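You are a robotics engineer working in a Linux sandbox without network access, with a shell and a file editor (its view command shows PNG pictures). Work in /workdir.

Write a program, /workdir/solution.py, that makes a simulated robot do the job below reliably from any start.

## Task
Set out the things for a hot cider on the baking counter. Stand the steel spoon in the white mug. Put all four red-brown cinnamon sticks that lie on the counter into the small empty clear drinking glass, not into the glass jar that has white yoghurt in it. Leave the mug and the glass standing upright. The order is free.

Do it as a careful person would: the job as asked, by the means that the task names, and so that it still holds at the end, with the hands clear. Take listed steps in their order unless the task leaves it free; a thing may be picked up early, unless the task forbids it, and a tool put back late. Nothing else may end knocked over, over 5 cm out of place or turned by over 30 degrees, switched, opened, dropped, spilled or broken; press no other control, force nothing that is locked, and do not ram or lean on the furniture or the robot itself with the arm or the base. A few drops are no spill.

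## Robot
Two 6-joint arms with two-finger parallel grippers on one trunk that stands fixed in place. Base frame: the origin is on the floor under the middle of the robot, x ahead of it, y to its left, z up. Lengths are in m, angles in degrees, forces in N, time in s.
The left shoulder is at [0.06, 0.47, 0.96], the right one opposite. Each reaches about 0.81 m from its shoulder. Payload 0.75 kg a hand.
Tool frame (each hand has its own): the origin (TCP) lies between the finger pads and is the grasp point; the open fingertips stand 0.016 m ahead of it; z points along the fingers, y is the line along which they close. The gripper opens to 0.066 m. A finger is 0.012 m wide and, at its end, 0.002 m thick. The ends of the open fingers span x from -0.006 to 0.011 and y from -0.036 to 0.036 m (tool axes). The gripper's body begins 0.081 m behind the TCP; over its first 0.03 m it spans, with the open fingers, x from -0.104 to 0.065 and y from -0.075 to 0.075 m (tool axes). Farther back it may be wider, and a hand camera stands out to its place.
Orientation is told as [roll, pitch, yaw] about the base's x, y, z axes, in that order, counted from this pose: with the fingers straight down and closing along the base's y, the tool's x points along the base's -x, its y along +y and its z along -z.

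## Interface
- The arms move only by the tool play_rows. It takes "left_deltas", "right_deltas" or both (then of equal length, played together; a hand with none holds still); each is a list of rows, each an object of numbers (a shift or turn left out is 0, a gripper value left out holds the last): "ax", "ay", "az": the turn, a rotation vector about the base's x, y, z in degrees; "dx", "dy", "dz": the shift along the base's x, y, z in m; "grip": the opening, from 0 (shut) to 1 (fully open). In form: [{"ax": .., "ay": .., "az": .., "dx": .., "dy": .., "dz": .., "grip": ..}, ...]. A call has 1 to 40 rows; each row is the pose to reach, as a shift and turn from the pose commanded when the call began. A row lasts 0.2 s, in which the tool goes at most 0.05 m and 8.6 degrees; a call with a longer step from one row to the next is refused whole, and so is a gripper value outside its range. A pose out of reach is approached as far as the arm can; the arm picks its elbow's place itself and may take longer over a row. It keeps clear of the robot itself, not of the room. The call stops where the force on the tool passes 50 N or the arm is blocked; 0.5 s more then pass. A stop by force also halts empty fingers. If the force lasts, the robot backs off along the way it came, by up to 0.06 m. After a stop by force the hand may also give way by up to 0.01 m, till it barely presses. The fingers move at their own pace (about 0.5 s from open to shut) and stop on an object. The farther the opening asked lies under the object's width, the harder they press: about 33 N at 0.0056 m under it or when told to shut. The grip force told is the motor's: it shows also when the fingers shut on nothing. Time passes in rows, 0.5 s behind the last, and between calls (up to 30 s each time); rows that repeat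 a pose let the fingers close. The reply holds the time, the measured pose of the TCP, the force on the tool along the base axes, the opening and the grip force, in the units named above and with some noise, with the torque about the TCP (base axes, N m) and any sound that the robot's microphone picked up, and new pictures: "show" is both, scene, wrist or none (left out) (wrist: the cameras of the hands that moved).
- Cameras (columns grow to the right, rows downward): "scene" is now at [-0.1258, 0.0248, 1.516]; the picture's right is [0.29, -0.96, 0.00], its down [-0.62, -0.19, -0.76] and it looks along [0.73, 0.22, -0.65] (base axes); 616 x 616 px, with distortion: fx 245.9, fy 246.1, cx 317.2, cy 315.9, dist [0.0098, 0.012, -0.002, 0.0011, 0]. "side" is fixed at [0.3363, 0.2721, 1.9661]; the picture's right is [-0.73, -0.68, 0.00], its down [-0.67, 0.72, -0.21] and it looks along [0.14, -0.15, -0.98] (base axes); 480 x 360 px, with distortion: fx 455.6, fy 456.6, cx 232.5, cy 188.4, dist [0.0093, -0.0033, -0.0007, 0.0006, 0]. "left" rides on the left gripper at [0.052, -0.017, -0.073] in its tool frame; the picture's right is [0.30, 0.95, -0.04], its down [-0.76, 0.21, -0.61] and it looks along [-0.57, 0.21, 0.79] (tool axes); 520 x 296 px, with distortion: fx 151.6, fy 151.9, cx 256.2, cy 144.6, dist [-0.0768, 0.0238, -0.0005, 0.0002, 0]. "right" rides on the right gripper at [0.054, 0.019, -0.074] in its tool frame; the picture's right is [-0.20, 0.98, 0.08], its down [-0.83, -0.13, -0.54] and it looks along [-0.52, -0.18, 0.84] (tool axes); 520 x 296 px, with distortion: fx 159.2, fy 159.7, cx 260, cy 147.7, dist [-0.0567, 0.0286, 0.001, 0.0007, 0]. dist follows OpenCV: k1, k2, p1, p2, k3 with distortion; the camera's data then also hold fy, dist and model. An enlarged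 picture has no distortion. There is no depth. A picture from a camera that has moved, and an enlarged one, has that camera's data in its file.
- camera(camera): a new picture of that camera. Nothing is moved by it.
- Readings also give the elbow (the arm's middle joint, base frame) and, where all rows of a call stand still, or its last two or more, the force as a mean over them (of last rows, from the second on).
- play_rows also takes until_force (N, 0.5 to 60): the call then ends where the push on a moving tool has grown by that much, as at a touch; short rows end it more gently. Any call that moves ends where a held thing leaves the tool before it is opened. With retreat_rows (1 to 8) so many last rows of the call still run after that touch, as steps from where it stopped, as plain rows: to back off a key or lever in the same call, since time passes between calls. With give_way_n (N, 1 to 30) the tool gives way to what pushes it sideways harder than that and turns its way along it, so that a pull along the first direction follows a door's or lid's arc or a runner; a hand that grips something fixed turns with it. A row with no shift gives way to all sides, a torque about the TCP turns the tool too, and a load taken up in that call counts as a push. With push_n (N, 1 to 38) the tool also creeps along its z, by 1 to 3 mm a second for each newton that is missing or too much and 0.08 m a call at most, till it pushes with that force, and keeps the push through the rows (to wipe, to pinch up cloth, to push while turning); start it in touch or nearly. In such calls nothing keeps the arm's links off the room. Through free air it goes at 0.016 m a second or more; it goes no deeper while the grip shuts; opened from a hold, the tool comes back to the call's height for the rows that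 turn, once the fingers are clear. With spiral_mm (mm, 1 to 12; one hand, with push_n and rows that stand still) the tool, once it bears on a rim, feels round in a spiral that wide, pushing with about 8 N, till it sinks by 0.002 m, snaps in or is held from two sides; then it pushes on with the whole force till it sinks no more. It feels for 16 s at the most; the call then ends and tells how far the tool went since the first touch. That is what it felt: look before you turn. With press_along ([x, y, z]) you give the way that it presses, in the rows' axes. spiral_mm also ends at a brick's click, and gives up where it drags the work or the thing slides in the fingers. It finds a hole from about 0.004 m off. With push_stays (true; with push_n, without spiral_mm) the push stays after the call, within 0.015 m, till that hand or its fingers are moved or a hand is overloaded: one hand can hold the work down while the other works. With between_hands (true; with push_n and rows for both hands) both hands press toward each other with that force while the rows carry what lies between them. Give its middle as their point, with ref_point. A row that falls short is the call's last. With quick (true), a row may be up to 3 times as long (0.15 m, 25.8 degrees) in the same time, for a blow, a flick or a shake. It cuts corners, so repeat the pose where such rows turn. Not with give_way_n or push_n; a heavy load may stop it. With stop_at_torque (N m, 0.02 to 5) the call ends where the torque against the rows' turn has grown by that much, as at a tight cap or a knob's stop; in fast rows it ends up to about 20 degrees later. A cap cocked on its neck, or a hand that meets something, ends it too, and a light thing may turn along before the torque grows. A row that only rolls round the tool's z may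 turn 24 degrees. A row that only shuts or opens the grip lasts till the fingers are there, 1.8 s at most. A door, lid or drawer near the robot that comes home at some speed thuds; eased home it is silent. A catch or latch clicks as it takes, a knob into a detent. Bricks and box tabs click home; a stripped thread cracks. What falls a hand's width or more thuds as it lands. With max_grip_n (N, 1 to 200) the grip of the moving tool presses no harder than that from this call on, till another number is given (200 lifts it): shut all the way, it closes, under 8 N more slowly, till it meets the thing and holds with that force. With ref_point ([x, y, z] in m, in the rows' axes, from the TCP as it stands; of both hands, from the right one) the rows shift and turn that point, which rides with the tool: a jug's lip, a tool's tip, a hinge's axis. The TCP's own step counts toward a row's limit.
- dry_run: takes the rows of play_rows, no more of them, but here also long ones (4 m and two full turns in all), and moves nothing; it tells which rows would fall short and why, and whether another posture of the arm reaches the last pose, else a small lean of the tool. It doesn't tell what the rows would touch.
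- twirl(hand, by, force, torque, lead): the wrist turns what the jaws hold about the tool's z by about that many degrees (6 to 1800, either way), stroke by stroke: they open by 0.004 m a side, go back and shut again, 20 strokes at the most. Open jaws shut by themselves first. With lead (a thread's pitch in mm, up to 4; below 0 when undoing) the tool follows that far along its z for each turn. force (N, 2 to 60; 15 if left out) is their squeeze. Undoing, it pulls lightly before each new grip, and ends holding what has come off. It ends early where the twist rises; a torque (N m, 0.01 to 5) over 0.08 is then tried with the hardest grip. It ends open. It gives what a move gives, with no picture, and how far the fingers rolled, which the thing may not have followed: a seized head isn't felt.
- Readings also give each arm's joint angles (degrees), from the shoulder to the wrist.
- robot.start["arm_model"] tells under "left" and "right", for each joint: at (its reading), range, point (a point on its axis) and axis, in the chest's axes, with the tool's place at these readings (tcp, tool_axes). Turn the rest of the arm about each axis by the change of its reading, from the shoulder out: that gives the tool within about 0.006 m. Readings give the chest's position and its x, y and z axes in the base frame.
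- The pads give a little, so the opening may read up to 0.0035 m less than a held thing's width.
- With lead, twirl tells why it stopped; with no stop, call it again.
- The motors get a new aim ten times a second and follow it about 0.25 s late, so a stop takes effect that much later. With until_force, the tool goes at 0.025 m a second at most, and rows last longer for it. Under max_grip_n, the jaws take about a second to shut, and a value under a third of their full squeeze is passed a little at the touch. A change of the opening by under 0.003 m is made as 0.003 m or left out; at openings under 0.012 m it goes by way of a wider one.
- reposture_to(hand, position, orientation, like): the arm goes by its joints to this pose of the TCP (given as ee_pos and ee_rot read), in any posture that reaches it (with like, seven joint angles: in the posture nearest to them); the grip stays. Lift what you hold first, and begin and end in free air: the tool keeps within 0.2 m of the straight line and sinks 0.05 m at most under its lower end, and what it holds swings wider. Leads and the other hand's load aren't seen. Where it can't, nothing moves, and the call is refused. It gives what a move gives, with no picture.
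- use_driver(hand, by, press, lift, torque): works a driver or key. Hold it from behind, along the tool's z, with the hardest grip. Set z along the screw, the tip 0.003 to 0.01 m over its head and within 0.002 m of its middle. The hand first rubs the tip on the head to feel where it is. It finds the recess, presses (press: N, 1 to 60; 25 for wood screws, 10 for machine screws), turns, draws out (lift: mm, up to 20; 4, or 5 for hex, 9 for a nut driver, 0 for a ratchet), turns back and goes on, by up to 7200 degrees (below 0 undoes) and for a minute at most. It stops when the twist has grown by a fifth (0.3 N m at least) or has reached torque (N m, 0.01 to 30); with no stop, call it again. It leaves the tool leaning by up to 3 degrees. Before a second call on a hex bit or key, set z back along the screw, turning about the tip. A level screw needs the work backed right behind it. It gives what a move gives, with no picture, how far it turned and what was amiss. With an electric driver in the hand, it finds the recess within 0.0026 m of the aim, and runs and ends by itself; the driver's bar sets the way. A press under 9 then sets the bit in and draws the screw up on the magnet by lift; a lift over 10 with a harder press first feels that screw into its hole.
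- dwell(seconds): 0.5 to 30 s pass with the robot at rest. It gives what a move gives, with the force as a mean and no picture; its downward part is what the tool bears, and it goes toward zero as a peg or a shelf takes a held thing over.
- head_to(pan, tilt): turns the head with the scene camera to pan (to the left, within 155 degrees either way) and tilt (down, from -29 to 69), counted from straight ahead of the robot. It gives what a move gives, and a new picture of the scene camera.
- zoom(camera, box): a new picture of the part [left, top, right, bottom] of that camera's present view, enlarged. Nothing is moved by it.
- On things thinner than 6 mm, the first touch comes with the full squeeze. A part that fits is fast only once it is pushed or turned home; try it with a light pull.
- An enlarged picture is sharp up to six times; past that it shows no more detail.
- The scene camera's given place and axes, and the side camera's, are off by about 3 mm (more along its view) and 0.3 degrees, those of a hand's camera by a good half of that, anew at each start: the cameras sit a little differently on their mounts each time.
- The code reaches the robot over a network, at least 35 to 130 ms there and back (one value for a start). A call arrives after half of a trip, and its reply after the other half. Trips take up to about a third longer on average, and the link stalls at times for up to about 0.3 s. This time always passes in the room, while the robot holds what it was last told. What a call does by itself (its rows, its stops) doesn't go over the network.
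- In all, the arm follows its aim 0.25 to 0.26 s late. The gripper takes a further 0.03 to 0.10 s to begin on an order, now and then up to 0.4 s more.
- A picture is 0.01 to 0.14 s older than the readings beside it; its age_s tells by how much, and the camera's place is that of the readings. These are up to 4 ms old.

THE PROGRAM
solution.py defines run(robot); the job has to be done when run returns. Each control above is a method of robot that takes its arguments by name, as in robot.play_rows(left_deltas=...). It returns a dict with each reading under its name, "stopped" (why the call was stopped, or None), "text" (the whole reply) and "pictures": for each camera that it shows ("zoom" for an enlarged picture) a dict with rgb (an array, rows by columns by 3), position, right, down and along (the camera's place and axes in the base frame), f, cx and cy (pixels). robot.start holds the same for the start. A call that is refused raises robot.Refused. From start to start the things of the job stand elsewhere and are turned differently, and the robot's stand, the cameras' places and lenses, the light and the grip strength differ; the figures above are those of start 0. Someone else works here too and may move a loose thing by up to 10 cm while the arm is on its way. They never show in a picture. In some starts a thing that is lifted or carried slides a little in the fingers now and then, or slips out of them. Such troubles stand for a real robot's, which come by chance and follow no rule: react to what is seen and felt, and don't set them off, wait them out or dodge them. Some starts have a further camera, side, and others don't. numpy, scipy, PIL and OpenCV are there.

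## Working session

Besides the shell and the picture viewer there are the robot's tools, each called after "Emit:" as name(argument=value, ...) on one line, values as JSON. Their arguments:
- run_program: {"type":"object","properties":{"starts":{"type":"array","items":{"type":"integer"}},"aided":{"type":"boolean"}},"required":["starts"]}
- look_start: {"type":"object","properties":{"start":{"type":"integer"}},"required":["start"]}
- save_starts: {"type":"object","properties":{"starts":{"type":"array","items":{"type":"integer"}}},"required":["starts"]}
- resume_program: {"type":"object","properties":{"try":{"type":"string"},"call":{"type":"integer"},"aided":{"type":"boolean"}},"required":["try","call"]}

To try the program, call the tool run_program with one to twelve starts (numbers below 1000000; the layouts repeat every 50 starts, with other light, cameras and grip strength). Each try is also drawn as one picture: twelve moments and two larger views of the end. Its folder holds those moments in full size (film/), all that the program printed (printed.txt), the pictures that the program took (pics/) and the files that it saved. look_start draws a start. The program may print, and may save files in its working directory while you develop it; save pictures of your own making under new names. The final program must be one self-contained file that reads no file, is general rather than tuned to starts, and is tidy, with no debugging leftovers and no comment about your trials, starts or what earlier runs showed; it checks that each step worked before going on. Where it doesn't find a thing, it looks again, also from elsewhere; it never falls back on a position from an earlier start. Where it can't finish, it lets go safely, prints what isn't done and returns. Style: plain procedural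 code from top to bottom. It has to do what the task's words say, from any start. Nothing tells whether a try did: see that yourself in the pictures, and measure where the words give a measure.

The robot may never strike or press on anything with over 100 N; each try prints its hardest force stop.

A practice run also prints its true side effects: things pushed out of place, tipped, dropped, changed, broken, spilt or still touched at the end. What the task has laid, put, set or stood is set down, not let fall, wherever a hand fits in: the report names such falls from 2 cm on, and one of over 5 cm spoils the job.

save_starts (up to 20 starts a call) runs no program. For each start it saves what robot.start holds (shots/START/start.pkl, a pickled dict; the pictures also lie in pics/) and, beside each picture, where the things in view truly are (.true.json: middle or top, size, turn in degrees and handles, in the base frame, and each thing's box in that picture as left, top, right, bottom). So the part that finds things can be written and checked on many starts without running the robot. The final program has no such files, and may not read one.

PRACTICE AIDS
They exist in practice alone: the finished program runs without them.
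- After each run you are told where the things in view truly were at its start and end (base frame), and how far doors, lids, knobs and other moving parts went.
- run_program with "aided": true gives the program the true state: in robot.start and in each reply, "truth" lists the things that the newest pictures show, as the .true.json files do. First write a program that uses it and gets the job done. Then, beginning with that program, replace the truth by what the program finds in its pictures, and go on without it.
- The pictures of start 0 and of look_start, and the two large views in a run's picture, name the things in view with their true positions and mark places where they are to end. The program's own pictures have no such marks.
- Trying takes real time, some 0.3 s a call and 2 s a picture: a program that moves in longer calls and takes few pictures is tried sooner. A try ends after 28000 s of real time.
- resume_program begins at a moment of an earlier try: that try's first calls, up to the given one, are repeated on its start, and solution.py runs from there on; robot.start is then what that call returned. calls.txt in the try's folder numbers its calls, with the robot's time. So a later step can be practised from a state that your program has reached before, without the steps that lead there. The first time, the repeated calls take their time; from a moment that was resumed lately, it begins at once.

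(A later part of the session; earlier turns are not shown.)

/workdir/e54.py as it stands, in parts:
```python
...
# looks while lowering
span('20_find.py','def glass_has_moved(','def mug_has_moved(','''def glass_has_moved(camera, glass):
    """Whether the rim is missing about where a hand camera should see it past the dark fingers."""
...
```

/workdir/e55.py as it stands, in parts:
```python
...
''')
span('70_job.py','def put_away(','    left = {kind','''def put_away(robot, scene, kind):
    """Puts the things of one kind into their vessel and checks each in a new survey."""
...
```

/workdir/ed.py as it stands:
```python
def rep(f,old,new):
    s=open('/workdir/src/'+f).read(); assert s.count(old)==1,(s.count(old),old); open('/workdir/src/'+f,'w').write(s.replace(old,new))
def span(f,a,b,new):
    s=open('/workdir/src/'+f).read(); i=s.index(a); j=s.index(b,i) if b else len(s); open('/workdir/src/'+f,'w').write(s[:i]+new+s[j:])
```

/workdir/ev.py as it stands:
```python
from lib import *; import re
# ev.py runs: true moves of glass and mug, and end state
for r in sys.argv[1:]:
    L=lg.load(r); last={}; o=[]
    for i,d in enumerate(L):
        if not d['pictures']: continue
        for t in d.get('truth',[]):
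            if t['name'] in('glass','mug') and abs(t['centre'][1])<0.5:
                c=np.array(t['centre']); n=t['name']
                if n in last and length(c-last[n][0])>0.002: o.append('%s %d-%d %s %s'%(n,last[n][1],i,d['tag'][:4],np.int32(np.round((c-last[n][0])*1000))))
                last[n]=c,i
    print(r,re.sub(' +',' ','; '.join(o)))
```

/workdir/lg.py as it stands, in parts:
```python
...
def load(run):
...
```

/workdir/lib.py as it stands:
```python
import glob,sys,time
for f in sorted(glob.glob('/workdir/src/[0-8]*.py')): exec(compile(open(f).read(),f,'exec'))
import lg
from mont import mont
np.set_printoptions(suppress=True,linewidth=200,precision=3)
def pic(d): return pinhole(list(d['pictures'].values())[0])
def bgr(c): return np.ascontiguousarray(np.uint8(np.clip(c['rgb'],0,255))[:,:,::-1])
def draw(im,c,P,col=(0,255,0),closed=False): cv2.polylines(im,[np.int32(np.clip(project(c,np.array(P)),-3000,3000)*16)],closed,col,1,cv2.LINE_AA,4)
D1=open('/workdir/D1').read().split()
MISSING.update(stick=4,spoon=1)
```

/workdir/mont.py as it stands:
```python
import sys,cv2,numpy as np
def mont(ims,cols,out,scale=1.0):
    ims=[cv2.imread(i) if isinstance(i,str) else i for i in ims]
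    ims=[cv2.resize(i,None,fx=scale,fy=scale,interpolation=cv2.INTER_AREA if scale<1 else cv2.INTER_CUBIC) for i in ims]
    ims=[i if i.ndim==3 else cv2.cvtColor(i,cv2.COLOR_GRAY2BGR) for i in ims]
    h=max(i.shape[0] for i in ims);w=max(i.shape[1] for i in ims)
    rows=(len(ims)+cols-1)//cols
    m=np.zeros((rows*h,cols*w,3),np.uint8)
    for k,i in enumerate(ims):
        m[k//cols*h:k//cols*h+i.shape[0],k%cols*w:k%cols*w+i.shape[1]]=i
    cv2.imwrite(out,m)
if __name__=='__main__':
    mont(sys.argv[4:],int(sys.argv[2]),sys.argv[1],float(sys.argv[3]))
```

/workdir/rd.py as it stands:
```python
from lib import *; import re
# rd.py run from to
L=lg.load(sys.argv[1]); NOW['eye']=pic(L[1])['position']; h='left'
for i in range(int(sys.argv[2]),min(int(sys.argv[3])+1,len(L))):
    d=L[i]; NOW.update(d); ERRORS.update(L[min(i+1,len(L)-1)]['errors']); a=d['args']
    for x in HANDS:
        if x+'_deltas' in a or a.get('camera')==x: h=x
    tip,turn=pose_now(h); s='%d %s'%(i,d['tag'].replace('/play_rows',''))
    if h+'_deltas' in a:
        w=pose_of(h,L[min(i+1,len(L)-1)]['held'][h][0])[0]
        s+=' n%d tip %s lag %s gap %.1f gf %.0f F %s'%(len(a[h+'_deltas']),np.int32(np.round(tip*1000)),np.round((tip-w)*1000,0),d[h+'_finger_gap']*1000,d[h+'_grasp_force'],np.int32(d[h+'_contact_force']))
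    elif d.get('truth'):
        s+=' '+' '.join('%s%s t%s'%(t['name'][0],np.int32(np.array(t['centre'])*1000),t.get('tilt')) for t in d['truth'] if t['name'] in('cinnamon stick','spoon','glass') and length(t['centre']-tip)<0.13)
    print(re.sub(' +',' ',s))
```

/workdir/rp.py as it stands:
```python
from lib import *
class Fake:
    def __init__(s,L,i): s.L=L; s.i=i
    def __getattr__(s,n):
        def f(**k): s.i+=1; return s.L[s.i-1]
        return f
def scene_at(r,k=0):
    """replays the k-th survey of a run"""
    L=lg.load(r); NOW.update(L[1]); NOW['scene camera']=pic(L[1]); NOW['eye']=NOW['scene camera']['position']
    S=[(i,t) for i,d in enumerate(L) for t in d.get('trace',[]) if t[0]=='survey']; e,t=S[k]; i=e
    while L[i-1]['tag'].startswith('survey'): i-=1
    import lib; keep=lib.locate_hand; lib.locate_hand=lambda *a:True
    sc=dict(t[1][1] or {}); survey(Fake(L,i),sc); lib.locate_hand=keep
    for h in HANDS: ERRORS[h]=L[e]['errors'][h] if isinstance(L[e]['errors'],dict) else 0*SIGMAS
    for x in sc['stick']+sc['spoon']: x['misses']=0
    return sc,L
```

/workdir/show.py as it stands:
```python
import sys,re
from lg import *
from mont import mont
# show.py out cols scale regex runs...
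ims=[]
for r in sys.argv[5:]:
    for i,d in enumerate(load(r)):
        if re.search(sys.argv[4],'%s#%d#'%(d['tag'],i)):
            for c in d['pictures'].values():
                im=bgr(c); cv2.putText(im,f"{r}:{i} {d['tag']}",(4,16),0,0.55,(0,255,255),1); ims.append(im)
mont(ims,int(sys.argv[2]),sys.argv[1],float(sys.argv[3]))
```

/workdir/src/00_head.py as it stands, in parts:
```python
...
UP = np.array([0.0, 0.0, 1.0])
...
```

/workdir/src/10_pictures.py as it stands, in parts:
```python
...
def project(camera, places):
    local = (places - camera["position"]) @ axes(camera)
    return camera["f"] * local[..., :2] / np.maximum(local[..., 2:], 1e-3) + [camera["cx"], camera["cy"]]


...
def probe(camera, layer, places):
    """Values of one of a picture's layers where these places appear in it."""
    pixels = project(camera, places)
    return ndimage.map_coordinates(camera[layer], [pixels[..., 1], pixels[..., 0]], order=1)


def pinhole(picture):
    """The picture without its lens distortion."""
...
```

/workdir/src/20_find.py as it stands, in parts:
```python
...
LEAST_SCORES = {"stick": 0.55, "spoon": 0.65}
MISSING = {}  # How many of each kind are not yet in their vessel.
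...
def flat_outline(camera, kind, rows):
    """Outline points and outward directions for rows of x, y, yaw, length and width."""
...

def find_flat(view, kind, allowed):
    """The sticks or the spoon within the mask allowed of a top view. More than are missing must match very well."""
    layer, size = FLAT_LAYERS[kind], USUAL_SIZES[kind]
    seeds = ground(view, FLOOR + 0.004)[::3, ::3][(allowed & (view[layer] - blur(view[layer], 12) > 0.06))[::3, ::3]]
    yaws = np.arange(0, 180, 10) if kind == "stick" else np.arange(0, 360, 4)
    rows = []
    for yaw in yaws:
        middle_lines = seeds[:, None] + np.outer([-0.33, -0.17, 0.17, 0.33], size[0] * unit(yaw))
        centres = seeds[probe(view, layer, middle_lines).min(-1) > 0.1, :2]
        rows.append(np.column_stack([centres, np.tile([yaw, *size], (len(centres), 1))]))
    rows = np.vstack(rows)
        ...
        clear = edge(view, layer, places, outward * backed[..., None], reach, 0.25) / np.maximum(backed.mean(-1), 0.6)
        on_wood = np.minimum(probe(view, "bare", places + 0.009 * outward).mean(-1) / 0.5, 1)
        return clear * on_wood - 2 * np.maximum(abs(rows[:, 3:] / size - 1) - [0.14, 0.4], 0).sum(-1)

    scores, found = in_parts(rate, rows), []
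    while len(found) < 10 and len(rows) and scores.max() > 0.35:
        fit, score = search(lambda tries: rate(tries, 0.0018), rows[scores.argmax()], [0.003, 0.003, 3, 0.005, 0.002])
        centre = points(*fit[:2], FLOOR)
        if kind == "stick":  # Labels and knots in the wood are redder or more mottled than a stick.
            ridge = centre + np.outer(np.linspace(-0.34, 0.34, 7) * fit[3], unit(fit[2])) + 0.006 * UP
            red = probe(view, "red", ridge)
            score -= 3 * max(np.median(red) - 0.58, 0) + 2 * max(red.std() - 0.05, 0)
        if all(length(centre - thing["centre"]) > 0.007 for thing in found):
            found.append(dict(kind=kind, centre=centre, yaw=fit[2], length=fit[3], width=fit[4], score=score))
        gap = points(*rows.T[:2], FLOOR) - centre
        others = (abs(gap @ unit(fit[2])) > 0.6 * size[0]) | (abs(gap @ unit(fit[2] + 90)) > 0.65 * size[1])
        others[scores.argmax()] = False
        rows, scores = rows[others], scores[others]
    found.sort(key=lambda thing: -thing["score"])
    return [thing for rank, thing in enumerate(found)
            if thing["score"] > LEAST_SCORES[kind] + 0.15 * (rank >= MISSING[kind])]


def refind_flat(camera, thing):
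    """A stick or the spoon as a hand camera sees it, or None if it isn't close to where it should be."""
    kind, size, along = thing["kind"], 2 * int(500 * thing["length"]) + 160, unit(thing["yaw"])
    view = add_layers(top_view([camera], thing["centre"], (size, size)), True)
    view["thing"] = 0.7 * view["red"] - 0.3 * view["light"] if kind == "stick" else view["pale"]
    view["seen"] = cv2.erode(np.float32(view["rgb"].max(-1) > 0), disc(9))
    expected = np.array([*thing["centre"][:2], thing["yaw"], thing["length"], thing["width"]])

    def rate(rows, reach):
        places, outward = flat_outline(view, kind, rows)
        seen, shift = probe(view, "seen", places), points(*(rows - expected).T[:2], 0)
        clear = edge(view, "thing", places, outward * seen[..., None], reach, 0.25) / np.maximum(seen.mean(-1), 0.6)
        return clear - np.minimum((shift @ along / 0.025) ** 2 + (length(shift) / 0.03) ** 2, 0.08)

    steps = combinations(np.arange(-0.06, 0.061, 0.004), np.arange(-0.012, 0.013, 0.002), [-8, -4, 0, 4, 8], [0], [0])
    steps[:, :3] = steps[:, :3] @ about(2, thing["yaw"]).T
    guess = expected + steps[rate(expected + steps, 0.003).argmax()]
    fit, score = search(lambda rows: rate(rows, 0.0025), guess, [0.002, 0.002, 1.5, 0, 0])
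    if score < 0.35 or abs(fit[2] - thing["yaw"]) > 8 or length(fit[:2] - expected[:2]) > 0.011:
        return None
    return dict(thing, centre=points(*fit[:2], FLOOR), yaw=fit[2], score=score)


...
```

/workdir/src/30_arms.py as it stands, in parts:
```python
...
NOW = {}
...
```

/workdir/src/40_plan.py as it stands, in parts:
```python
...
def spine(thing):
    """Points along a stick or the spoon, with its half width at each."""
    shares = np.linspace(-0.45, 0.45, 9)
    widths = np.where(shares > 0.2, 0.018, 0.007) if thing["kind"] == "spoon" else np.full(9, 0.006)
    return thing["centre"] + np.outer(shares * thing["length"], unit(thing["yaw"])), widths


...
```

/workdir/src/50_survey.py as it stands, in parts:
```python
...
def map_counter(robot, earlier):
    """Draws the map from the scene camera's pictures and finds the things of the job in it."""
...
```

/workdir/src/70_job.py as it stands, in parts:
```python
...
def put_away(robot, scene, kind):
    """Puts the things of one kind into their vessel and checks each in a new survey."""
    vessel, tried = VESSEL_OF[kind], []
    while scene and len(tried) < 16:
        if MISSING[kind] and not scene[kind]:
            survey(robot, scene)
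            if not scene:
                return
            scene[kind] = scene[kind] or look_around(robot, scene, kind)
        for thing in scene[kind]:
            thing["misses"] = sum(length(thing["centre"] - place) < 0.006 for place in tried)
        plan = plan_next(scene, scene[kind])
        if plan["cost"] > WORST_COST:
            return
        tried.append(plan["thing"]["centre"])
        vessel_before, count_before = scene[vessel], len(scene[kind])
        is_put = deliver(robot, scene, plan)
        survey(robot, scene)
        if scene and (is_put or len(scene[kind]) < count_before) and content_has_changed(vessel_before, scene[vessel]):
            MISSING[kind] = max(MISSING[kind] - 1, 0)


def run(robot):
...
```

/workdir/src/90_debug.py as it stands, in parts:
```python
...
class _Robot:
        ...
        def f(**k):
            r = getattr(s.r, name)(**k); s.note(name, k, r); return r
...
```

```bash
cd /workdir && cat > t47.py <<'EOF'
from rp import *
sc,L=scene_at('17.28',3)
v=sc['view']; im=bgr(v)
for t in sc['stick']:
    sp=spine(t)[0]+0.006*UP
    print({k:np.round(x,3) for k,x in t.items() if k!='kind'},probe(v,'red',sp),probe(v,'light',sp))
    for q in np.int32(project(v,flat_outline(v,'stick',np.array([[*t['centre'][:2],t['yaw'],t['length'],t['width']]]))[0][0])): cv2.circle(im,tuple(map(int,q)),1,(0,255,0))
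b=im.copy(); b[v['bare']<0.5]//=2
cv2.imwrite('v/a.png',np.hstack([im[200:650,950:],b[200:650,950:]]))
EOF
python3 t47.py
```

```text
{'centre': array([0.442, 0.142, 0.9  ]), 'yaw': np.float64(57.742), 'length': np.float64(0.073), 'width': np.float64(0.012), 'score': np.float64(0.841), 'misses': np.int64(0)} [0.415 0.415 0.399 0.375 0.396 0.4   0.404 0.4   0.387] [-0.54  -0.494 -0.477 -0.435 -0.484 -0.491 -0.495 -0.494 -0.474]
{'centre': array([ 0.518, -0.608,  0.9  ]), 'yaw': np.float64(154.27), 'length': np.float64(0.061), 'width': np.float64(0.013), 'score': np.float64(0.601), 'misses': np.int64(0)} [0.015 0.308 0.453 0.464 0.416 0.47  0.447 0.436 0.293] [-0.275 -1.207 -1.508 -1.549 -1.607 -1.811 -0.928 -0.539 -0.425]
```

View /workdir/v/a.png

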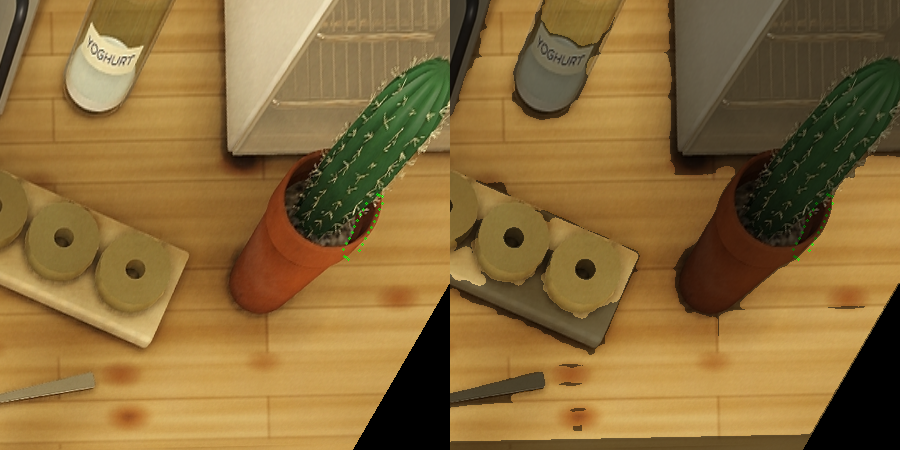

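```bash
cd /workdir && cat > e56.py <<'EOF'
from ed import *
rep('20_find.py','''        if kind == "stick":  # Labels and knots in the wood are redder or more mottled than a stick.''','''        if kind == "stick":  # Labels, pots and knots in the wood are redder or more mottled than a stick.''')
rep('20_find.py','''            red = probe(view, "red", ridge)
            score -= 3 * max(np.median(red) - 0.58, 0) + 2 * max(red.std() - 0.05, 0)
''','''            red, light = probe(view, "red", ridge), probe(view, "light", ridge)
            score -= 3 * max(np.median(red) - 0.58, 0) + 2 * max(red.std() - 0.05, 0) + max(light.std() - 0.15, 0)
''')
span('20_find.py','    found.sort(key','\n\ndef refind_flat','''    return believable(found)
''')
rep('20_find.py','''def find_flat(view, kind, allowed):
    """The sticks or the spoon within the mask allowed of a top view. More than are missing must match very well."""
''','''def believable(things):
    """The matches that are good enough. More than are still missing must match very well."""
    return [thing for rank, thing in enumerate(sorted(things, key=lambda thing: -thing["score"]))
            if thing["score"] > LEAST_SCORES[thing["kind"]] + 0.15 * (rank >= MISSING[thing["kind"]])]


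def find_flat(view, kind, allowed):
    """The sticks or the spoon within the mask allowed of a top view."""
''')
rep('70_job.py','''            MISSING[kind] = max(MISSING[kind] - 1, 0)
''','''            MISSING[kind] = max(MISSING[kind] - 1, 0)
            scene[kind] = believable(scene[kind])
''')
EOF
python3 e56.py; ./mk.sh; cat > t48.py <<'EOF'
# t48.py run-globs: replays the first survey from the saved pictures, prints score margins
from lib import *; import json,lib
from PIL import Image
from multiprocessing import Pool
lib.believable=lambda t:sorted(t,key=lambda x:-x['score'])
def one(run):
    F=sorted(glob.glob(run+'/pics/*_zoom.json'))
    def P(f): d=json.load(open(f)); d['rgb']=np.array(Image.open(f[:-4]+'png').convert('RGB')); return d
    class R:
        n=0
        def zoom(s,**k): s.n+=1; return {'pictures':{'zoom':P(F[s.n-1])}}
    NOW['scene camera']=pinhole(P(F[1])); NOW['eye']=NOW['scene camera']['position']
    sc=map_counter(R(),None); v=sc['view']
    sd=[probe(v,'light',spine(t)[0][1:-1]+0.006*UP).std() for t in sc['stick'][:4]]
    return run[5:],np.array([t['score'] for t in sc['stick'][:6]]).round(2),'sd %.2f'%max(sd),np.array([t['score'] for t in sc['spoon'][:2]]).round(2),'g %.2f m %.2f'%(sc['glass']['score'],sc['mug']['score'])
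for r in Pool(2).map(one,sorted(sum([glob.glob('runs/'+a) for a in sys.argv[1:]],[]))): print(*r)
EOF
python3 t48.py '017*' '013*'
```

```text
1412 solution.py
013_start50 [0.88 0.88 0.84 0.84 0.39 0.2 ] sd 0.04 [0.85 0.46] g 0.78 m 0.57
013_start52 [0.89 0.88 0.87 0.86 0.31 0.24] sd 0.04 [0.9  0.45] g 0.85 m 0.68
013_start54 [0.79 0.76 0.76 0.75 0.39 0.32] sd 0.04 [0.93 0.49] g 0.82 m 0.73
013_start56 [0.81 0.77 0.77 0.76 0.32 0.22] sd 0.04 [0.87 0.55] g 0.83 m 0.73
013_start59 [0.85 0.85 0.84 0.79 0.31 0.26] sd 0.04 [0.94 0.49] g 0.72 m 0.70
013_start61 [0.85 0.82 0.75 0.67 0.54 0.53] sd 0.06 [0.93 0.56] g 0.60 m 0.69
013_start62 [0.8  0.8  0.8  0.78 0.37 0.26] sd 0.06 [0.87 0.5 ] g 0.77 m 0.66
013_start64 [0.81 0.8  0.8  0.79 0.31 0.23] sd 0.02 [0.84 0.42] g 0.79 m 0.67
013_start66 [0.81 0.8  0.76 0.73 0.12] sd 0.03 [0.93 0.46] g 0.90 m 0.72
017_start20 [0.91 0.9  0.89 0.83 0.26 0.08] sd 0.03 [0.55 0.39] g 0.70 m 0.70
017_start21 [0.78 0.77 0.76 0.69 0.18] sd 0.03 [0.85 0.54] g 0.90 m 0.68
017_start22 [0.82 0.8  0.78 0.68 0.43 0.29] sd 0.03 [0.89 0.42] g 0.75 m 0.69
017_start23 [0.77 0.69 0.68 0.55 0.27] sd 0.04 [0.87 0.58] g 0.75 m 0.69
017_start24 [0.87 0.85 0.85 0.84 0.2  0.18] sd 0.06 [0.84 0.41] g 0.78 m 0.70
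017_start25 [0.83 0.82 0.76 0.75 0.39 0.35] sd 0.03 [0.91 0.54] g 0.77 m 0.74
017_start26 [0.9  0.88 0.86 0.71 0.36 0.15] sd 0.08 [0.76 0.53] g 0.85 m 0.72
017_start27 [0.81 0.8  0.78 0.69 0.18 0.17] sd 0.03 [0.94 0.46] g 0.87 m 0.71
017_start28 [0.89 0.86 0.85 0.84 0.47 0.42] sd 0.03 [0.92 0.54] g 0.78 m 0.64
017_start29 [0.89 0.87 0.85 0.83 0.37 0.21] sd 0.04 [0.96 0.52] g 0.90 m 0.70
```

Emit:
run_program(starts=[20,26,28,23,73,78], aided=true)

```text
start 20: the program ran to its end; ended at 481 s after 305 calls; force stops 0; side effects: none; picture: runs/018_start20/film.png
truly, at the start (base frame, m): spoon middle [0.453, -0.196, 0.904], turned -83.0 degrees; mug middle [0.611, -0.098, 0.952], turned -13.0 degrees; cinnamon stick middle [0.485, 0.135, 0.905], turned 148.0 degrees; glass middle [0.631, -0.011, 0.942], turned 163.0 degrees; cinnamon stick middle [0.604, 0.2, 0.905], turned -157.0 degrees; cinnamon stick middle [0.513, 0.229, 0.905], turned 124.0 degrees; cinnamon stick middle [0.512, 0.038, 0.905], turned 122.0 degrees; apple ring middle [0.535, -0.385, 0.915], turned 66.0 degrees; fruit dryer dial middle [0.66, -0.53, 1.103], turned to 0.0 degrees (shut 0.0, open 90.0); apple ring middle [0.567, -0.313, 0.915], turned 66.0 degrees; apple board middle [0.567, -0.313, 0.906], turned -114.0 degrees; fruit dryer door middle [0.654, -0.625, 0.989], turned to 0.0 degrees (shut 0.0, open 110.0); apple ring middle [0.599, -0.241, 0.915], turned 66.0 degrees
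truly, at the end (base frame, m): spoon middle [0.611, -0.094, 0.982], turned 176.0 degrees; mug middle [0.611, -0.098, 0.952], turned -13.0 degrees; cinnamon stick middle [0.648, -0.01, 0.943], turned 63.0 degrees; glass middle [0.639, -0.023, 0.942], turned 164.0 degrees; cinnamon stick middle [0.64, -0.023, 0.939], turned -29.0 degrees; cinnamon stick middle [0.631, -0.038, 0.943], turned -73.0 degrees; cinnamon stick middle [0.657, -0.02, 0.943], turned 62.0 degrees; apple ring middle [0.535, -0.385, 0.915], turned 66.0 degrees; fruit dryer dial middle [0.66, -0.53, 1.103], turned to 0.0 degrees (shut 0.0, open 90.0)
truly, parts that move: fruit dryer dial turns from 0 (shut) to 90 (open) degrees: 0 at the start, 0 to 0 on the way, 0 at the end; fruit dryer door turns from 0 (shut) to 110 (open) degrees: 0 at the start, 0 to 0 on the way, 0 at the end; top pan drawer slides from 0 (shut) to 418 (open) mm: 32.6 at the start, 32.6 to 32.6 on the way, 32.6 at the end; yoghurt maker dial turns from 0 (shut) to 90 (open) degrees: 0 at the start, 0 to 0 on the way, 0 at the end; blender whisk turns from 0 (shut) to 360 (open) degrees: -0 at the start, -0 to -0 on the way, -0 at the end; yoghurt maker door turns from 0 (shut) to 110 (open) degrees: 0 at the start, 0 to 0 on the way, 0 at the end; blender dial turns from 0 (shut) to 70 (open) degrees: 0 at the start, 0 to 0 on the way, 0 at the end

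start 26: the program ran to its end; ended at 413 s after 278 calls; force stops 0; side effects: none; picture: runs/018_start26/film.png
truly, at the start (base frame, m): spoon middle [0.372, -0.14, 0.907], turned -76.0 degrees; mug middle [0.539, -0.039, 0.953], turned 98.0 degrees; cinnamon stick middle [0.405, 0.045, 0.907], turned -112.0 degrees; glass middle [0.475, 0.203, 0.946], turned 1.0 degrees; cinnamon stick middle [0.391, 0.139, 0.907], turned -44.0 degrees; cinnamon stick middle [0.404, 0.246, 0.907], turned -77.0 degrees; cinnamon stick middle [0.477, 0.051, 0.907], turned -87.0 degrees; apple ring middle [0.488, -0.369, 0.918], turned 49.0 degrees; fruit dryer dial middle [0.634, -0.5, 1.106], turned to 0.0 degrees (shut 0.0, open 90.0); pastry brush middle [0.354, 0.395, 0.908], turned -92.0 degrees; oil dish middle [0.494, 0.36, 0.922], turned 47.0 degrees; apple ring middle [0.538, -0.313, 0.918], turned 49.0 degrees; apple board middle [0.538, -0.313, 0.908], turned -131.0 degrees; fruit dryer door middle [0.644, -0.595, 0.991], turned to 0.0 degrees (shut 0.0, open 110.0); blender dial middle [0.628, 0.197, 0.943], turned to 0.0 degrees (shut 0.0, open 70.0); blender lid middle [0.722, 0.199, 1.191], turned -86.0 degrees
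truly, at the end (base frame, m): spoon middle [0.531, -0.071, 0.98], turned 55.0 degrees; mug middle [0.539, -0.039, 0.953], turned 98.0 degrees; cinnamon stick middle [0.473, 0.201, 0.94], turned -14.0 degrees; glass middle [0.475, 0.203, 0.946], turned 1.0 degrees; cinnamon stick middle [0.467, 0.214, 0.945], turned -22.0 degrees; cinnamon stick middle [0.48, 0.187, 0.944], turned 79.0 degrees; cinnamon stick middle [0.485, 0.21, 0.944], turned -98.0 degrees; pastry brush middle [0.354, 0.395, 0.908], turned -92.0 degrees; flour bowl middle [0.454, 0.54, 0.928], turned 140.0 degrees; fruit dryer dial middle [0.634, -0.5, 1.106], turned to 0.0 degrees (shut 0.0, open 90.0); apple ring middle [0.488, -0.369, 0.918], turned 49.0 degrees; oil dish middle [0.494, 0.36, 0.922], turned 47.0 degrees; rice bowl middle [0.47, 0.692, 0.933], turned 113.0 degrees; apple ring middle [0.538, -0.313, 0.918], turned 49.0 degrees
truly, parts that move: fruit dryer dial turns from 0 (shut) to 90 (open) degrees: 0 at the start, 0 to 0 on the way, 0 at the end; fruit dryer door turns from 0 (shut) to 110 (open) degrees: 0 at the start, 0 to 0 on the way, 0 at the end; blender dial turns from 0 (shut) to 70 (open) degrees: 0 at the start, 0 to 0 on the way, 0 at the end; top pan drawer slides from 0 (shut) to 418 (open) mm: 35.8 at the start, 35.8 to 35.8 on the way, 35.8 at the end; blender whisk turns from 0 (shut) to 360 (open) degrees: -0 at the start, -0 to -0 on the way, -0 at the end; yoghurt maker dial turns from 0 (shut) to 90 (open) degrees: 0 at the start, 0 to 0 on the way, 0 at the end; yoghurt maker door turns from 0 (shut) to 110 (open) degrees: 0 at the start, 0 to 0 on the way, 0 at the end

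start 28: the program ran to its end; ended at 386 s after 262 calls; force stops 0; side effects: none; picture: runs/018_start28/film.png
truly, at the start (base frame, m): spoon middle [0.347, -0.25, 0.902], turned 101.0 degrees; mug middle [0.539, -0.091, 0.948], turned -95.0 degrees; cinnamon stick middle [0.337, 0.071, 0.903], turned -127.0 degrees; glass middle [0.507, 0.104, 0.941], turned -153.0 degrees; cinnamon stick middle [0.438, 0.141, 0.903], turned -122.0 degrees; cinnamon stick middle [0.342, 0.158, 0.903], turned -118.0 degrees; cinnamon stick middle [0.338, -0.116, 0.903], turned 159.0 degrees; cactus middle [0.464, -0.509, 0.978], turned 62.0 degrees; fruit dryer dial middle [0.578, -0.531, 1.1], turned to 0.0 degrees (shut 0.0, open 90.0); pastry brush middle [0.352, 0.358, 0.903], turned -80.0 degrees; apple ring middle [0.458, -0.373, 0.913], turned 66.0 degrees; oil dish middle [0.464, 0.344, 0.915], turned 82.0 degrees; flour bowl middle [0.513, 0.522, 0.923], turned 93.0 degrees; rice bowl middle [0.428, 0.682, 0.928], turned 62.0 degrees; apple ring middle [0.489, -0.304, 0.913], turned 66.0 degrees; apple board middle [0.489, -0.304, 0.903], turned -114.0 degrees
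truly, at the end (base frame, m): spoon middle [0.561, -0.065, 0.979], turned -168.0 degrees; mug middle [0.539, -0.091, 0.948], turned -95.0 degrees; cinnamon stick middle [0.472, 0.079, 0.943], turned 108.0 degrees; glass middle [0.465, 0.1, 0.941], turned -156.0 degrees; cinnamon stick middle [0.473, 0.091, 0.942], turned -170.0 degrees; cinnamon stick middle [0.465, 0.114, 0.943], turned -123.0 degrees; cinnamon stick middle [0.464, 0.101, 0.938], turned -170.0 degrees; fruit dryer dial middle [0.578, -0.531, 1.1], turned to 0.0 degrees (shut 0.0, open 90.0); cactus middle [0.464, -0.509, 0.978], turned 62.0 degrees; pastry brush middle [0.352, 0.358, 0.903], turned -80.0 degrees; apple ring middle [0.458, -0.373, 0.913], turned 66.0 degrees; oil dish middle [0.464, 0.344, 0.915], turned 82.0 degrees; flour bowl middle [0.513, 0.522, 0.923], turned 93.0 degrees; rice bowl middle [0.428, 0.682, 0.928], turned 62.0 degrees; apple ring middle [0.489, -0.304, 0.913], turned 66.0 degrees; apple board middle [0.489, -0.304, 0.903], turned -114.0 degrees
truly, parts that move: fruit dryer dial turns from 0 (shut) to 90 (open) degrees: 0 at the start, 0 to 0 on the way, 0 at the end; fruit dryer door turns from 0 (shut) to 110 (open) degrees: 0 at the start, 0 to 0 on the way, 0 at the end; yoghurt maker door turns from 0 (shut) to 110 (open) degrees: 0 at the start, 0 to 0 on the way, 0 at the end; yoghurt maker dial turns from 0 (shut) to 90 (open) degrees: 0 at the start, 0 to 0 on the way, 0 at the end; top pan drawer slides from 0 (shut) to 418 (open) mm: 0 at the start, 0 to 0 on the way, 0 at the end; blender dial turns from 0 (shut) to 70 (open) degrees: 0 at the start, 0 to 0 on the way, 0 at the end; blender whisk turns from 0 (shut) to 360 (open) degrees: -0 at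 the start, -0 to -0 on the way, -0 at the end

start 23: the program ran to its end; ended at 602 s after 396 calls; force stops 0; side effects: none; picture: runs/018_start23/film.png
truly, at the start (base frame, m): spoon middle [0.41, -0.34, 0.902], turned -99.0 degrees; mug middle [0.583, -0.299, 0.95], turned -92.0 degrees; cinnamon stick middle [0.431, -0.143, 0.902], turned 41.0 degrees; glass middle [0.633, -0.104, 0.945], turned 165.0 degrees; cinnamon stick middle [0.533, -0.092, 0.902], turned 56.0 degrees; cinnamon stick middle [0.444, 0.026, 0.902], turned 124.0 degrees; cinnamon stick middle [0.536, -0.219, 0.902], turned -121.0 degrees; sugar bowl middle [0.605, 0.608, 0.928], turned 116.0 degrees; rice bowl middle [0.651, 0.473, 0.928], turned 104.0 degrees
truly, at the end (base frame, m): spoon middle [0.596, -0.29, 0.977], turned 150.0 degrees; mug middle [0.584, -0.3, 0.95], turned -92.0 degrees; cinnamon stick middle [0.631, -0.109, 0.938], turned 140.0 degrees; glass middle [0.633, -0.104, 0.945], turned 165.0 degrees; cinnamon stick middle [0.626, -0.095, 0.94], turned 32.0 degrees; cinnamon stick middle [0.65, -0.102, 0.941], turned -161.0 degrees; cinnamon stick middle [0.567, -0.238, 0.902], turned -128.0 degrees; apple ring middle [0.487, -0.522, 0.913], turned 114.0 degrees; apple ring middle [0.519, -0.593, 0.913], turned 114.0 degrees; apple board middle [0.519, -0.593, 0.903], turned -66.0 degrees
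truly, parts that move: top pan drawer slides from 0 (shut) to 418 (open) mm: 65.2 at the start, 65.2 to 65.2 on the way, 65.2 at the end; blender dial turns from 0 (shut) to 70 (open) degrees: 0 at the start, 0 to 0 on the way, 0 at the end; yoghurt maker dial turns from 0 (shut) to 90 (open) degrees: 0 at the start, 0 to 0 on the way, 0 at the end; yoghurt maker door turns from 0 (shut) to 110 (open) degrees: 0 at the start, 0 to 0 on the way, 0 at the end; blender whisk turns from 0 (shut) to 360 (open) degrees: -0 at the start, -0 to -0 on the way, -0 at the end
Not done: 1 of the cinnamon sticks not seen to be in the glass.

start 73: the program ran to its end; ended at 331 s after 235 calls; force stops 0; side effects: none; picture: runs/018_start73/film.png
truly, at the start (base frame, m): spoon middle [0.41, -0.34, 0.902], turned -99.0 degrees; mug middle [0.583, -0.299, 0.95], turned -92.0 degrees; cinnamon stick middle [0.431, -0.143, 0.902], turned 41.0 degrees; glass middle [0.633, -0.104, 0.945], turned 165.0 degrees; cinnamon stick middle [0.533, -0.092, 0.902], turned 56.0 degrees; cinnamon stick middle [0.444, 0.026, 0.902], turned 124.0 degrees; cinnamon stick middle [0.536, -0.219, 0.902], turned -121.0 degrees; sugar bowl middle [0.605, 0.608, 0.928], turned 116.0 degrees; rice bowl middle [0.651, 0.473, 0.928], turned 104.0 degrees
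truly, at the end (base frame, m): spoon middle [0.602, -0.291, 0.977], turned 143.0 degrees; mug middle [0.588, -0.302, 0.95], turned -96.0 degrees; cinnamon stick middle [0.64, -0.091, 0.941], turned 119.0 degrees; glass middle [0.633, -0.104, 0.945], turned 165.0 degrees; cinnamon stick middle [0.629, -0.116, 0.94], turned -7.0 degrees; cinnamon stick middle [0.623, -0.102, 0.941], turned -30.0 degrees; cinnamon stick middle [0.642, -0.111, 0.941], turned 43.0 degrees; apple ring middle [0.487, -0.522, 0.913], turned 114.0 degrees; apple ring middle [0.519, -0.593, 0.913], turned 114.0 degrees; apple board middle [0.519, -0.593, 0.903], turned -66.0 degrees
truly, parts that move: top pan drawer slides from 0 (shut) to 418 (open) mm: 65.2 at the start, 65.2 to 65.2 on the way, 65.2 at the end; blender dial turns from 0 (shut) to 70 (open) degrees: 0 at the start, 0 to 0 on the way, 0 at the end; yoghurt maker dial turns from 0 (shut) to 90 (open) degrees: 0 at the start, 0 to 0 on the way, 0 at the end; yoghurt maker door turns from 0 (shut) to 110 (open) degrees: 0 at the start, 0 to 0 on the way, 0 at the end; blender whisk turns from 0 (shut) to 360 (open) degrees: -0 at the start, -0 to -0 on the way, -0 at the end

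start 78: the program ran to its end; ended at 323 s after 215 calls; force stops 0; side effects: none; picture: runs/018_start78/film.png
truly, at the start (base frame, m): spoon middle [0.347, -0.25, 0.902], turned 101.0 degrees; mug middle [0.539, -0.091, 0.948], turned -95.0 degrees; cinnamon stick middle [0.337, 0.071, 0.903], turned -127.0 degrees; glass middle [0.507, 0.104, 0.941], turned -153.0 degrees; cinnamon stick middle [0.438, 0.141, 0.903], turned -122.0 degrees; cinnamon stick middle [0.342, 0.158, 0.903], turned -118.0 degrees; cinnamon stick middle [0.338, -0.116, 0.903], turned 159.0 degrees; cactus middle [0.464, -0.509, 0.978], turned 62.0 degrees; fruit dryer dial middle [0.578, -0.531, 1.1], turned to 0.0 degrees (shut 0.0, open 90.0); pastry brush middle [0.352, 0.358, 0.903], turned -80.0 degrees; apple ring middle [0.458, -0.373, 0.913], turned 66.0 degrees; oil dish middle [0.464, 0.344, 0.915], turned 82.0 degrees; flour bowl middle [0.513, 0.522, 0.923], turned 93.0 degrees; rice bowl middle [0.428, 0.682, 0.928], turned 62.0 degrees; apple ring middle [0.489, -0.304, 0.913], turned 66.0 degrees; apple board middle [0.489, -0.304, 0.903], turned -114.0 degrees
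truly, at the end (base frame, m): spoon middle [0.551, -0.09, 0.981], turned 121.0 degrees; mug middle [0.54, -0.092, 0.948], turned -96.0 degrees; cinnamon stick middle [0.505, 0.102, 0.943], turned -5.0 degrees; glass middle [0.507, 0.104, 0.941], turned -153.0 degrees; cinnamon stick middle [0.518, 0.113, 0.943], turned 168.0 degrees; cinnamon stick middle [0.498, 0.091, 0.943], turned 176.0 degrees; cinnamon stick middle [0.518, 0.093, 0.943], turned -10.0 degrees; cactus middle [0.464, -0.509, 0.978], turned 62.0 degrees; fruit dryer dial middle [0.578, -0.531, 1.1], turned to 0.0 degrees (shut 0.0, open 90.0); pastry brush middle [0.352, 0.358, 0.903], turned -80.0 degrees; apple ring middle [0.458, -0.373, 0.913], turned 66.0 degrees; oil dish middle [0.464, 0.344, 0.915], turned 82.0 degrees; flour bowl middle [0.513, 0.522, 0.923], turned 93.0 degrees; rice bowl middle [0.428, 0.682, 0.928], turned 62.0 degrees; apple ring middle [0.489, -0.304, 0.913], turned 66.0 degrees; apple board middle [0.489, -0.304, 0.903], turned -114.0 degrees
truly, parts that move: fruit dryer dial turns from 0 (shut) to 90 (open) degrees: 0 at the start, 0 to 0 on the way, 0 at the end; fruit dryer door turns from 0 (shut) to 110 (open) degrees: 0 at the start, 0 to 0 on the way, 0 at the end; yoghurt maker door turns from 0 (shut) to 110 (open) degrees: 0 at the start, 0 to 0 on the way, 0 at the end; yoghurt maker dial turns from 0 (shut) to 90 (open) degrees: 0 at the start, 0 to 0 on the way, 0 at the end; top pan drawer slides from 0 (shut) to 418 (open) mm: 0 at the start, 0 to 0 on the way, 0 at the end; blender dial turns from 0 (shut) to 70 (open) degrees: 0 at the start, 0 to 0 on the way, 0 at the end; blender whisk turns from 0 (shut) to 360 (open) degrees: -0 at the start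, -0 to -0 on the way, -0 at the end
```

```bash
cd /workdir; R="18.20 18.26 18.28 18.23 18.73 18.78"; python3 sm.py $R; python3 ev.py $R; grep -h RSS runs/018*/trace.txt | tr '\n' ' '
```

```text
18.20 306 
 10 S4/0 l c3 st t38 s12 f0.85 f0.86 g9.7/11 take+ p2 v0.63 v0.66 put+
 52 S3/0 ch l c2 st t38 s0 f- take-
 63 S3/0 l c3 st t30 s0 f0.86 f0.86 g9.4/15 take+ p2 v0.64 v0.62 put+
 108 S2/0 ch l c3 st t38 s0 f0.91 f0.91 g9.2/16 take+ p2 v0.54 v0.66 put+
 150 S1/0 ch l c4 st t38 s12 f0.93 f0.93 g9.4/15 take+ p2 v0.55 !stands put- lay-
 185 S1/0 l c2 st t38 s0 f0.89 f0.89 g9.4/17 take+ p2 v0.53 v0.65 put+ HEAD HEAD HEAD
 241 S0/0 ch - cinf
 248 S0/0 LOOK1 r c3 sp t5 s-10 f0.63 f0.69 g9.9/33 take+ p2 put+
 305 S0/0 ch - cinf
18.26 279 
 10 S4/1 l c3 st t38 s12 f0.93 f0.91 g9.3/8 take+ p1 v0.79 v0.65 put+
 48 S3/1 ch Rl c4 st t13 s0 f0.78 f0.78 g8.4/16 take+ lay-
 74 S3/1 l c1 st t45 s0 f0.84 f0.81 g8.1/19 take+ p1 v0.72 v0.69 put+
 115 S2/1 ch Rl c5 st t13 s0 f0.85 f0.85 g8.7/16 take+ lay-
 142 S2/1 l c1 st t45 s0 f0.78 f0.78 g8.4/17 take+ p1 v0.70 v0.69 put+
 183 S1/1 ch Rl c5 st t13 s0 f0.80 f0.78 g8.7/18 take+ lay-
 209 S1/1 l c1 st t45 s0 f0.89 f0.87 g8.7/18 take+ p1 v0.75 v0.69 put+
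 249 S0/1 ch - cinf r c0 sp t15 s0 f0.67 f0.68 g9.9/33 take+ p0 !loc260 put+
 278 S0/0 ch - cinf
18.28 263 
 10 S4/1 l c1 st t45 s0 f0.85 f0.79 g9.8/11 take+ p1 v0.69 v0.65 put+
 51 S3/1 ch l c1 st t45 s-12 f0.81 !loc55 f- take-
 64 S3/1 l c1 st t45 s0 f0.82 f0.77 g10.1/10 take+ p1 v0.72 v0.65 put+
 106 S2/1 ch l c1 st t38 s0 f0.82 f0.79 g9.4/12 take+ p1 v0.72 !stands put- lay-
 151 S2/1 l c1 st t45 s0 f0.82 f0.73 g8.4/15 take+ p1 v0.70 v0.60 put+
 191 S1/1 ch l c2 st t45 s0 f0.72 f0.64 g9.6/14 take+ p1 v0.74 !loc214 v0.63 put+
 231 S0/1 ch - cinf r c0 sp t25 s0 f0.77 !loc235 f0.75 g9.8/33 take+ p-0 put+
 262 S0/0 ch - cinf
18.23 397 
 10 S4/1 r c4 st t38 s-12 f0.74 f0.69 g9.8/12 take+ p2 v0.63 v0.73 put+
 51 S3/1 ch r c5 st t38 s-24 f0.60 f0.54 g9.5/18 take+ p2 v0.67 v0.70 put+
 91 S2/1 ch r c5 st t38 s-24 f0.64 f0.69 g9.5/15 take+ p2 v0.69 v0.72 put+
 132 S1/1 ch Rr c16 st t13 s36 f0.58 f0.58 g0.3/0 take-
 153 S1/1 Rr c13 st t26 s12 f0.69 f0.67 g0.0/0 take-
 176 S1/1 Rr c18 st t26 s12 f0.64 f0.68 g0.0/0 take-
 197 S1/1 Rr c22 st t26 s24 f0.67 f0.56 g0.0/26 take-
 218 S1/1 Rr c22 st t42 s36 f0.78 f0.72 g0.7/0 take-
 238 S1/1 Rr c26 st t42 s36 f0.76 f0.74 g0.0/26 take-
 260 S1/1 Rr c25 st t42 s36 f0.76 f0.73 g0.0/0 take-
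 281 S1/1 Rr c27 st t42 s36 f0.75 f0.75 g0.0/26 take-
 302 S1/1 Rr c30 st t13 s12 f0.69 f0.64 g0.3/0 take-
 323 S1/1 Rr c37 st t13 s12 f0.66 f0.69 g0.3/0 take-
 344 S1/1 Rr c38 st t13 s24 f0.62 f0.61 g0.0/24 take-
 366 S1/1 Rr c44 st t13 s24 r c2 sp t25 s10 f0.89 f0.91 g10.1/33 take+ p-0 put+
 396 S1/0 ch - cinf Rr c77 st t26 s36
18.73 236 
 10 S4/1 r c3 st t38 s-12 f0.77 f0.68 g9.4/11 take+ p2 v0.78 v0.79 put+
 51 S3/1 ch r c5 st t38 s-24 f0.65 f0.63 g9.4/13 take+ p2 v0.78 v0.81 put+
 92 S2/1 ch r c5 st t38 s-24 f0.83 f0.83 g8.2/15 take+ p2 v0.74 v0.77 put+
 136 S1/1 ch Rr c16 st t13 s36 f0.70 !loc141 f0.60 g8.4/14 take+ lay-
 164 S1/1 r c2 st t45 s0 f0.79 f0.75 g8.2/14 take+ p2 v0.75 v0.79 put+
 205 S0/1 ch - cinf r c1 sp t25 s10 f0.88 f0.88 g10.3/33 take+ p-0 put+
 235 S0/0 ch - cinf
18.78 216 
 10 S4/1 l c1 st t45 s0 f0.85 f0.81 g10.2/11 take+ p1 v0.70 v0.70 put+
 50 S3/1 ch l c1 st t45 s0 f0.78 f- take-
 63 S3/1 l c1 st t45 s0 f0.81 f0.83 g10.6/9 take+ p1 v0.75 v0.72 put+
 103 S2/1 ch l c1 st t45 s-12 f0.85 f0.84 g10.2/13 take+ p1 v0.73 v0.71 put+
 143 S1/1 ch l c1 st t45 s0 f0.86 f0.87 g10.6/9 take+ p1 v0.76 v0.72 put+
 185 S0/1 ch - cinf r c0 sp t25 s0 f0.72 f0.71 g10.2/26 take+ p-0 put+
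 215 S0/0 ch - cinf
18.20 glass 200-212 put/ [ 8 -12 0]
18.26 
18.28 glass 127-129 put/ [-38 -3 0]; glass 212-214 put/ [-3 -1 0]
18.23 
18.73 mug 141-150 lay/ [ 5 -3 0]
18.78 
305 RSS 255 396 RSS 264 278 RSS 268 262 RSS 264 235 RSS 260 215 RSS 263 
```

```bash
cd /workdir && grep -E "plan_next" runs/018_start23/trace.txt | sed -n '4,14p' | sed -E 's/kind=//g; s/centre=//g; s/length=[0-9.]+ //g; s/lay=.*//' ; python3 rd.py 18.23 133 146 | cut -c1-150;  python3 rd.py 18.23 160 169 | cut -c1-150; python3 show.py v/a.png 2 1.2 '#(134|13[6-9]|15[7-9]|160)#' 18.23
```

```text
132 plan_next {cost=15.92 thing={stick (0.538,-0.2161,0.9) yaw=58.59 score=0.687} hand=right end=180 grasp=(13,36,0.02,7) 
153 plan_next {cost=13.42 thing={stick (0.552,-0.2331,0.9) yaw=83.27 score=0.6692} hand=right end=180 grasp=(26,12,0.02,14) 
176 plan_next {cost=18.46 thing={stick (0.5557,-0.2332,0.9) yaw=77 score=0.674} hand=right end=180 grasp=(26,12,0.02,21) 
197 plan_next {cost=21.59 thing={stick (0.557,-0.2329,0.9) yaw=72.49 score=0.6638} hand=right end=180 grasp=(26,24,0.02,21) 
218 plan_next {cost=21.91 thing={stick (0.557,-0.233,0.9) yaw=72.65 score=0.6685} hand=right end=180 grasp=(42,36,0.02,14) 
238 plan_next {cost=25.61 thing={stick (0.5601,-0.2325,0.9) yaw=68.43 score=0.661} hand=right end=180 grasp=(42,36,0.02,21) 
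260 plan_next {cost=24.79 thing={stick (0.5601,-0.2325,0.9) yaw=68.45 score=0.665} hand=right end=180 grasp=(42,36,0.02,21) 
281 plan_next {cost=26.61 thing={stick (0.5601,-0.2325,0.9) yaw=68.47 score=0.6688} hand=right end=180 grasp=(42,36,0.02,21) 
302 plan_next {cost=30.27 thing={stick (0.5601,-0.2325,0.9) yaw=68.51 score=0.6562} hand=right end=180 grasp=(13,12,0.02,14) 
323 plan_next {cost=36.79 thing={stick (0.5638,-0.2335,0.9) yaw=61.13 score=0.688} hand=right end=180 grasp=(13,12,0.02,21) 
344 plan_next {cost=38.29 thing={stick (0.5685,-0.2346,0.9) yaw=50.58 score=0.6949} hand=right end=180 grasp=(13,24,0.02,21) 
133 take/travel n32 tip [ 546 -201 961] lag [0. 0. 0.] gap 39.2 gf 0 F [-25 -18 -8]
134 take/cameraright c[ 631 -109 938] t123 c[ 536 -219 902] t0
135 take/settle n2 tip [ 550 -198 946] lag [0. 0. 0.] gap 39.2 gf 0 F [7 5 6]
136 take/cameraright c[ 631 -109 938] t123 g[ 633 -104 945] t0 c[626 -95 940] t111 c[ 536 -219 902] t0
137 take/settle n2 tip [ 550 -198 922] lag [0. 0. 0.] gap 39.2 gf 0 F [27 19 3]
138 take/settle n1 tip [ 548 -198 920] lag [0. 0. 0.] gap 39.2 gf 0 F [20 13 0]
139 take/touch_down n4 tip [ 549 -197 904] lag [0. 1. 4.] gap 39.2 gf 0 F [ 0 1 11]
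140 take/straight n1 tip [ 548 -198 905] lag [-1. 0. 0.] gap 39.2 gf 0 F [-16 -12 -5]
141 take/set_fingers n3 tip [ 549 -198 909] lag [0. 0. 4.] gap 0.3 gf 0 F [-7 -6 -1]
142 take/set_fingers n3 tip [ 549 -198 909] lag [0. 0. 4.] gap 38.5 gf 0 F [-6 -4 -1]
143 take/straight n3 tip [ 550 -196 928] lag [0. 0. 0.] gap 38.5 gf 0 F [-8 -5 -9]
144 take/straight n3 tip [ 550 -200 957] lag [0. 0. 0.] gap 38.5 gf 0 F [-27 -20 -8]
145 go_to_rest/travel n32 tip [ 260 -470 1213] lag [0. 0. 0.] gap 38.5 gf 0 F [ 8 2 13]
146 go_to_rest/set_fingers n3 tip [ 260 -470 1212] lag [ 0. -0. -1.] gap 66.1 gf 0 F [0 0 1]
160 take/settle n2 tip [ 554 -211 926] lag [0. 0. 0.] gap 32.9 gf 0 F [27 22 1]
161 take/settle n1 tip [ 554 -212 923] lag [0. 0. 0.] gap 32.9 gf 0 F [-5 -4 2]
162 take/touch_down n3 tip [ 556 -213 908] lag [ 1. -0. 5.] gap 33.3 gf 1 F [ 7 9 14]
163 take/straight n1 tip [ 556 -212 911] lag [1. 0. 3.] gap 32.9 gf 0 F [-11 -8 -5]
164 take/set_fingers n3 tip [ 556 -212 914] lag [1. 0. 5.] gap 0.0 gf 0 F [ 0 0 -3]
165 take/set_fingers n3 tip [ 556 -212 914] lag [1. 0. 5.] gap 31.8 gf 0 F [ 0 0 -3]
166 take/straight n2 tip [ 557 -214 929] lag [0. 0. 0.] gap 31.8 gf 0 F [-3 -2 -9]
167 take/straight n3 tip [ 556 -213 966] lag [0. 0. 0.] gap 31.8 gf 0 F [-25 -21 -7]
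168 go_to_rest/travel n34 tip [ 259 -470 1213] lag [0. 0. 0.] gap 31.8 gf 0 F [1 2 9]
169 go_to_rest/set_fingers n3 tip [ 260 -470 1212] lag [ 1. -0. -1.] gap 66.1 gf 0 F [0 0 0]
```

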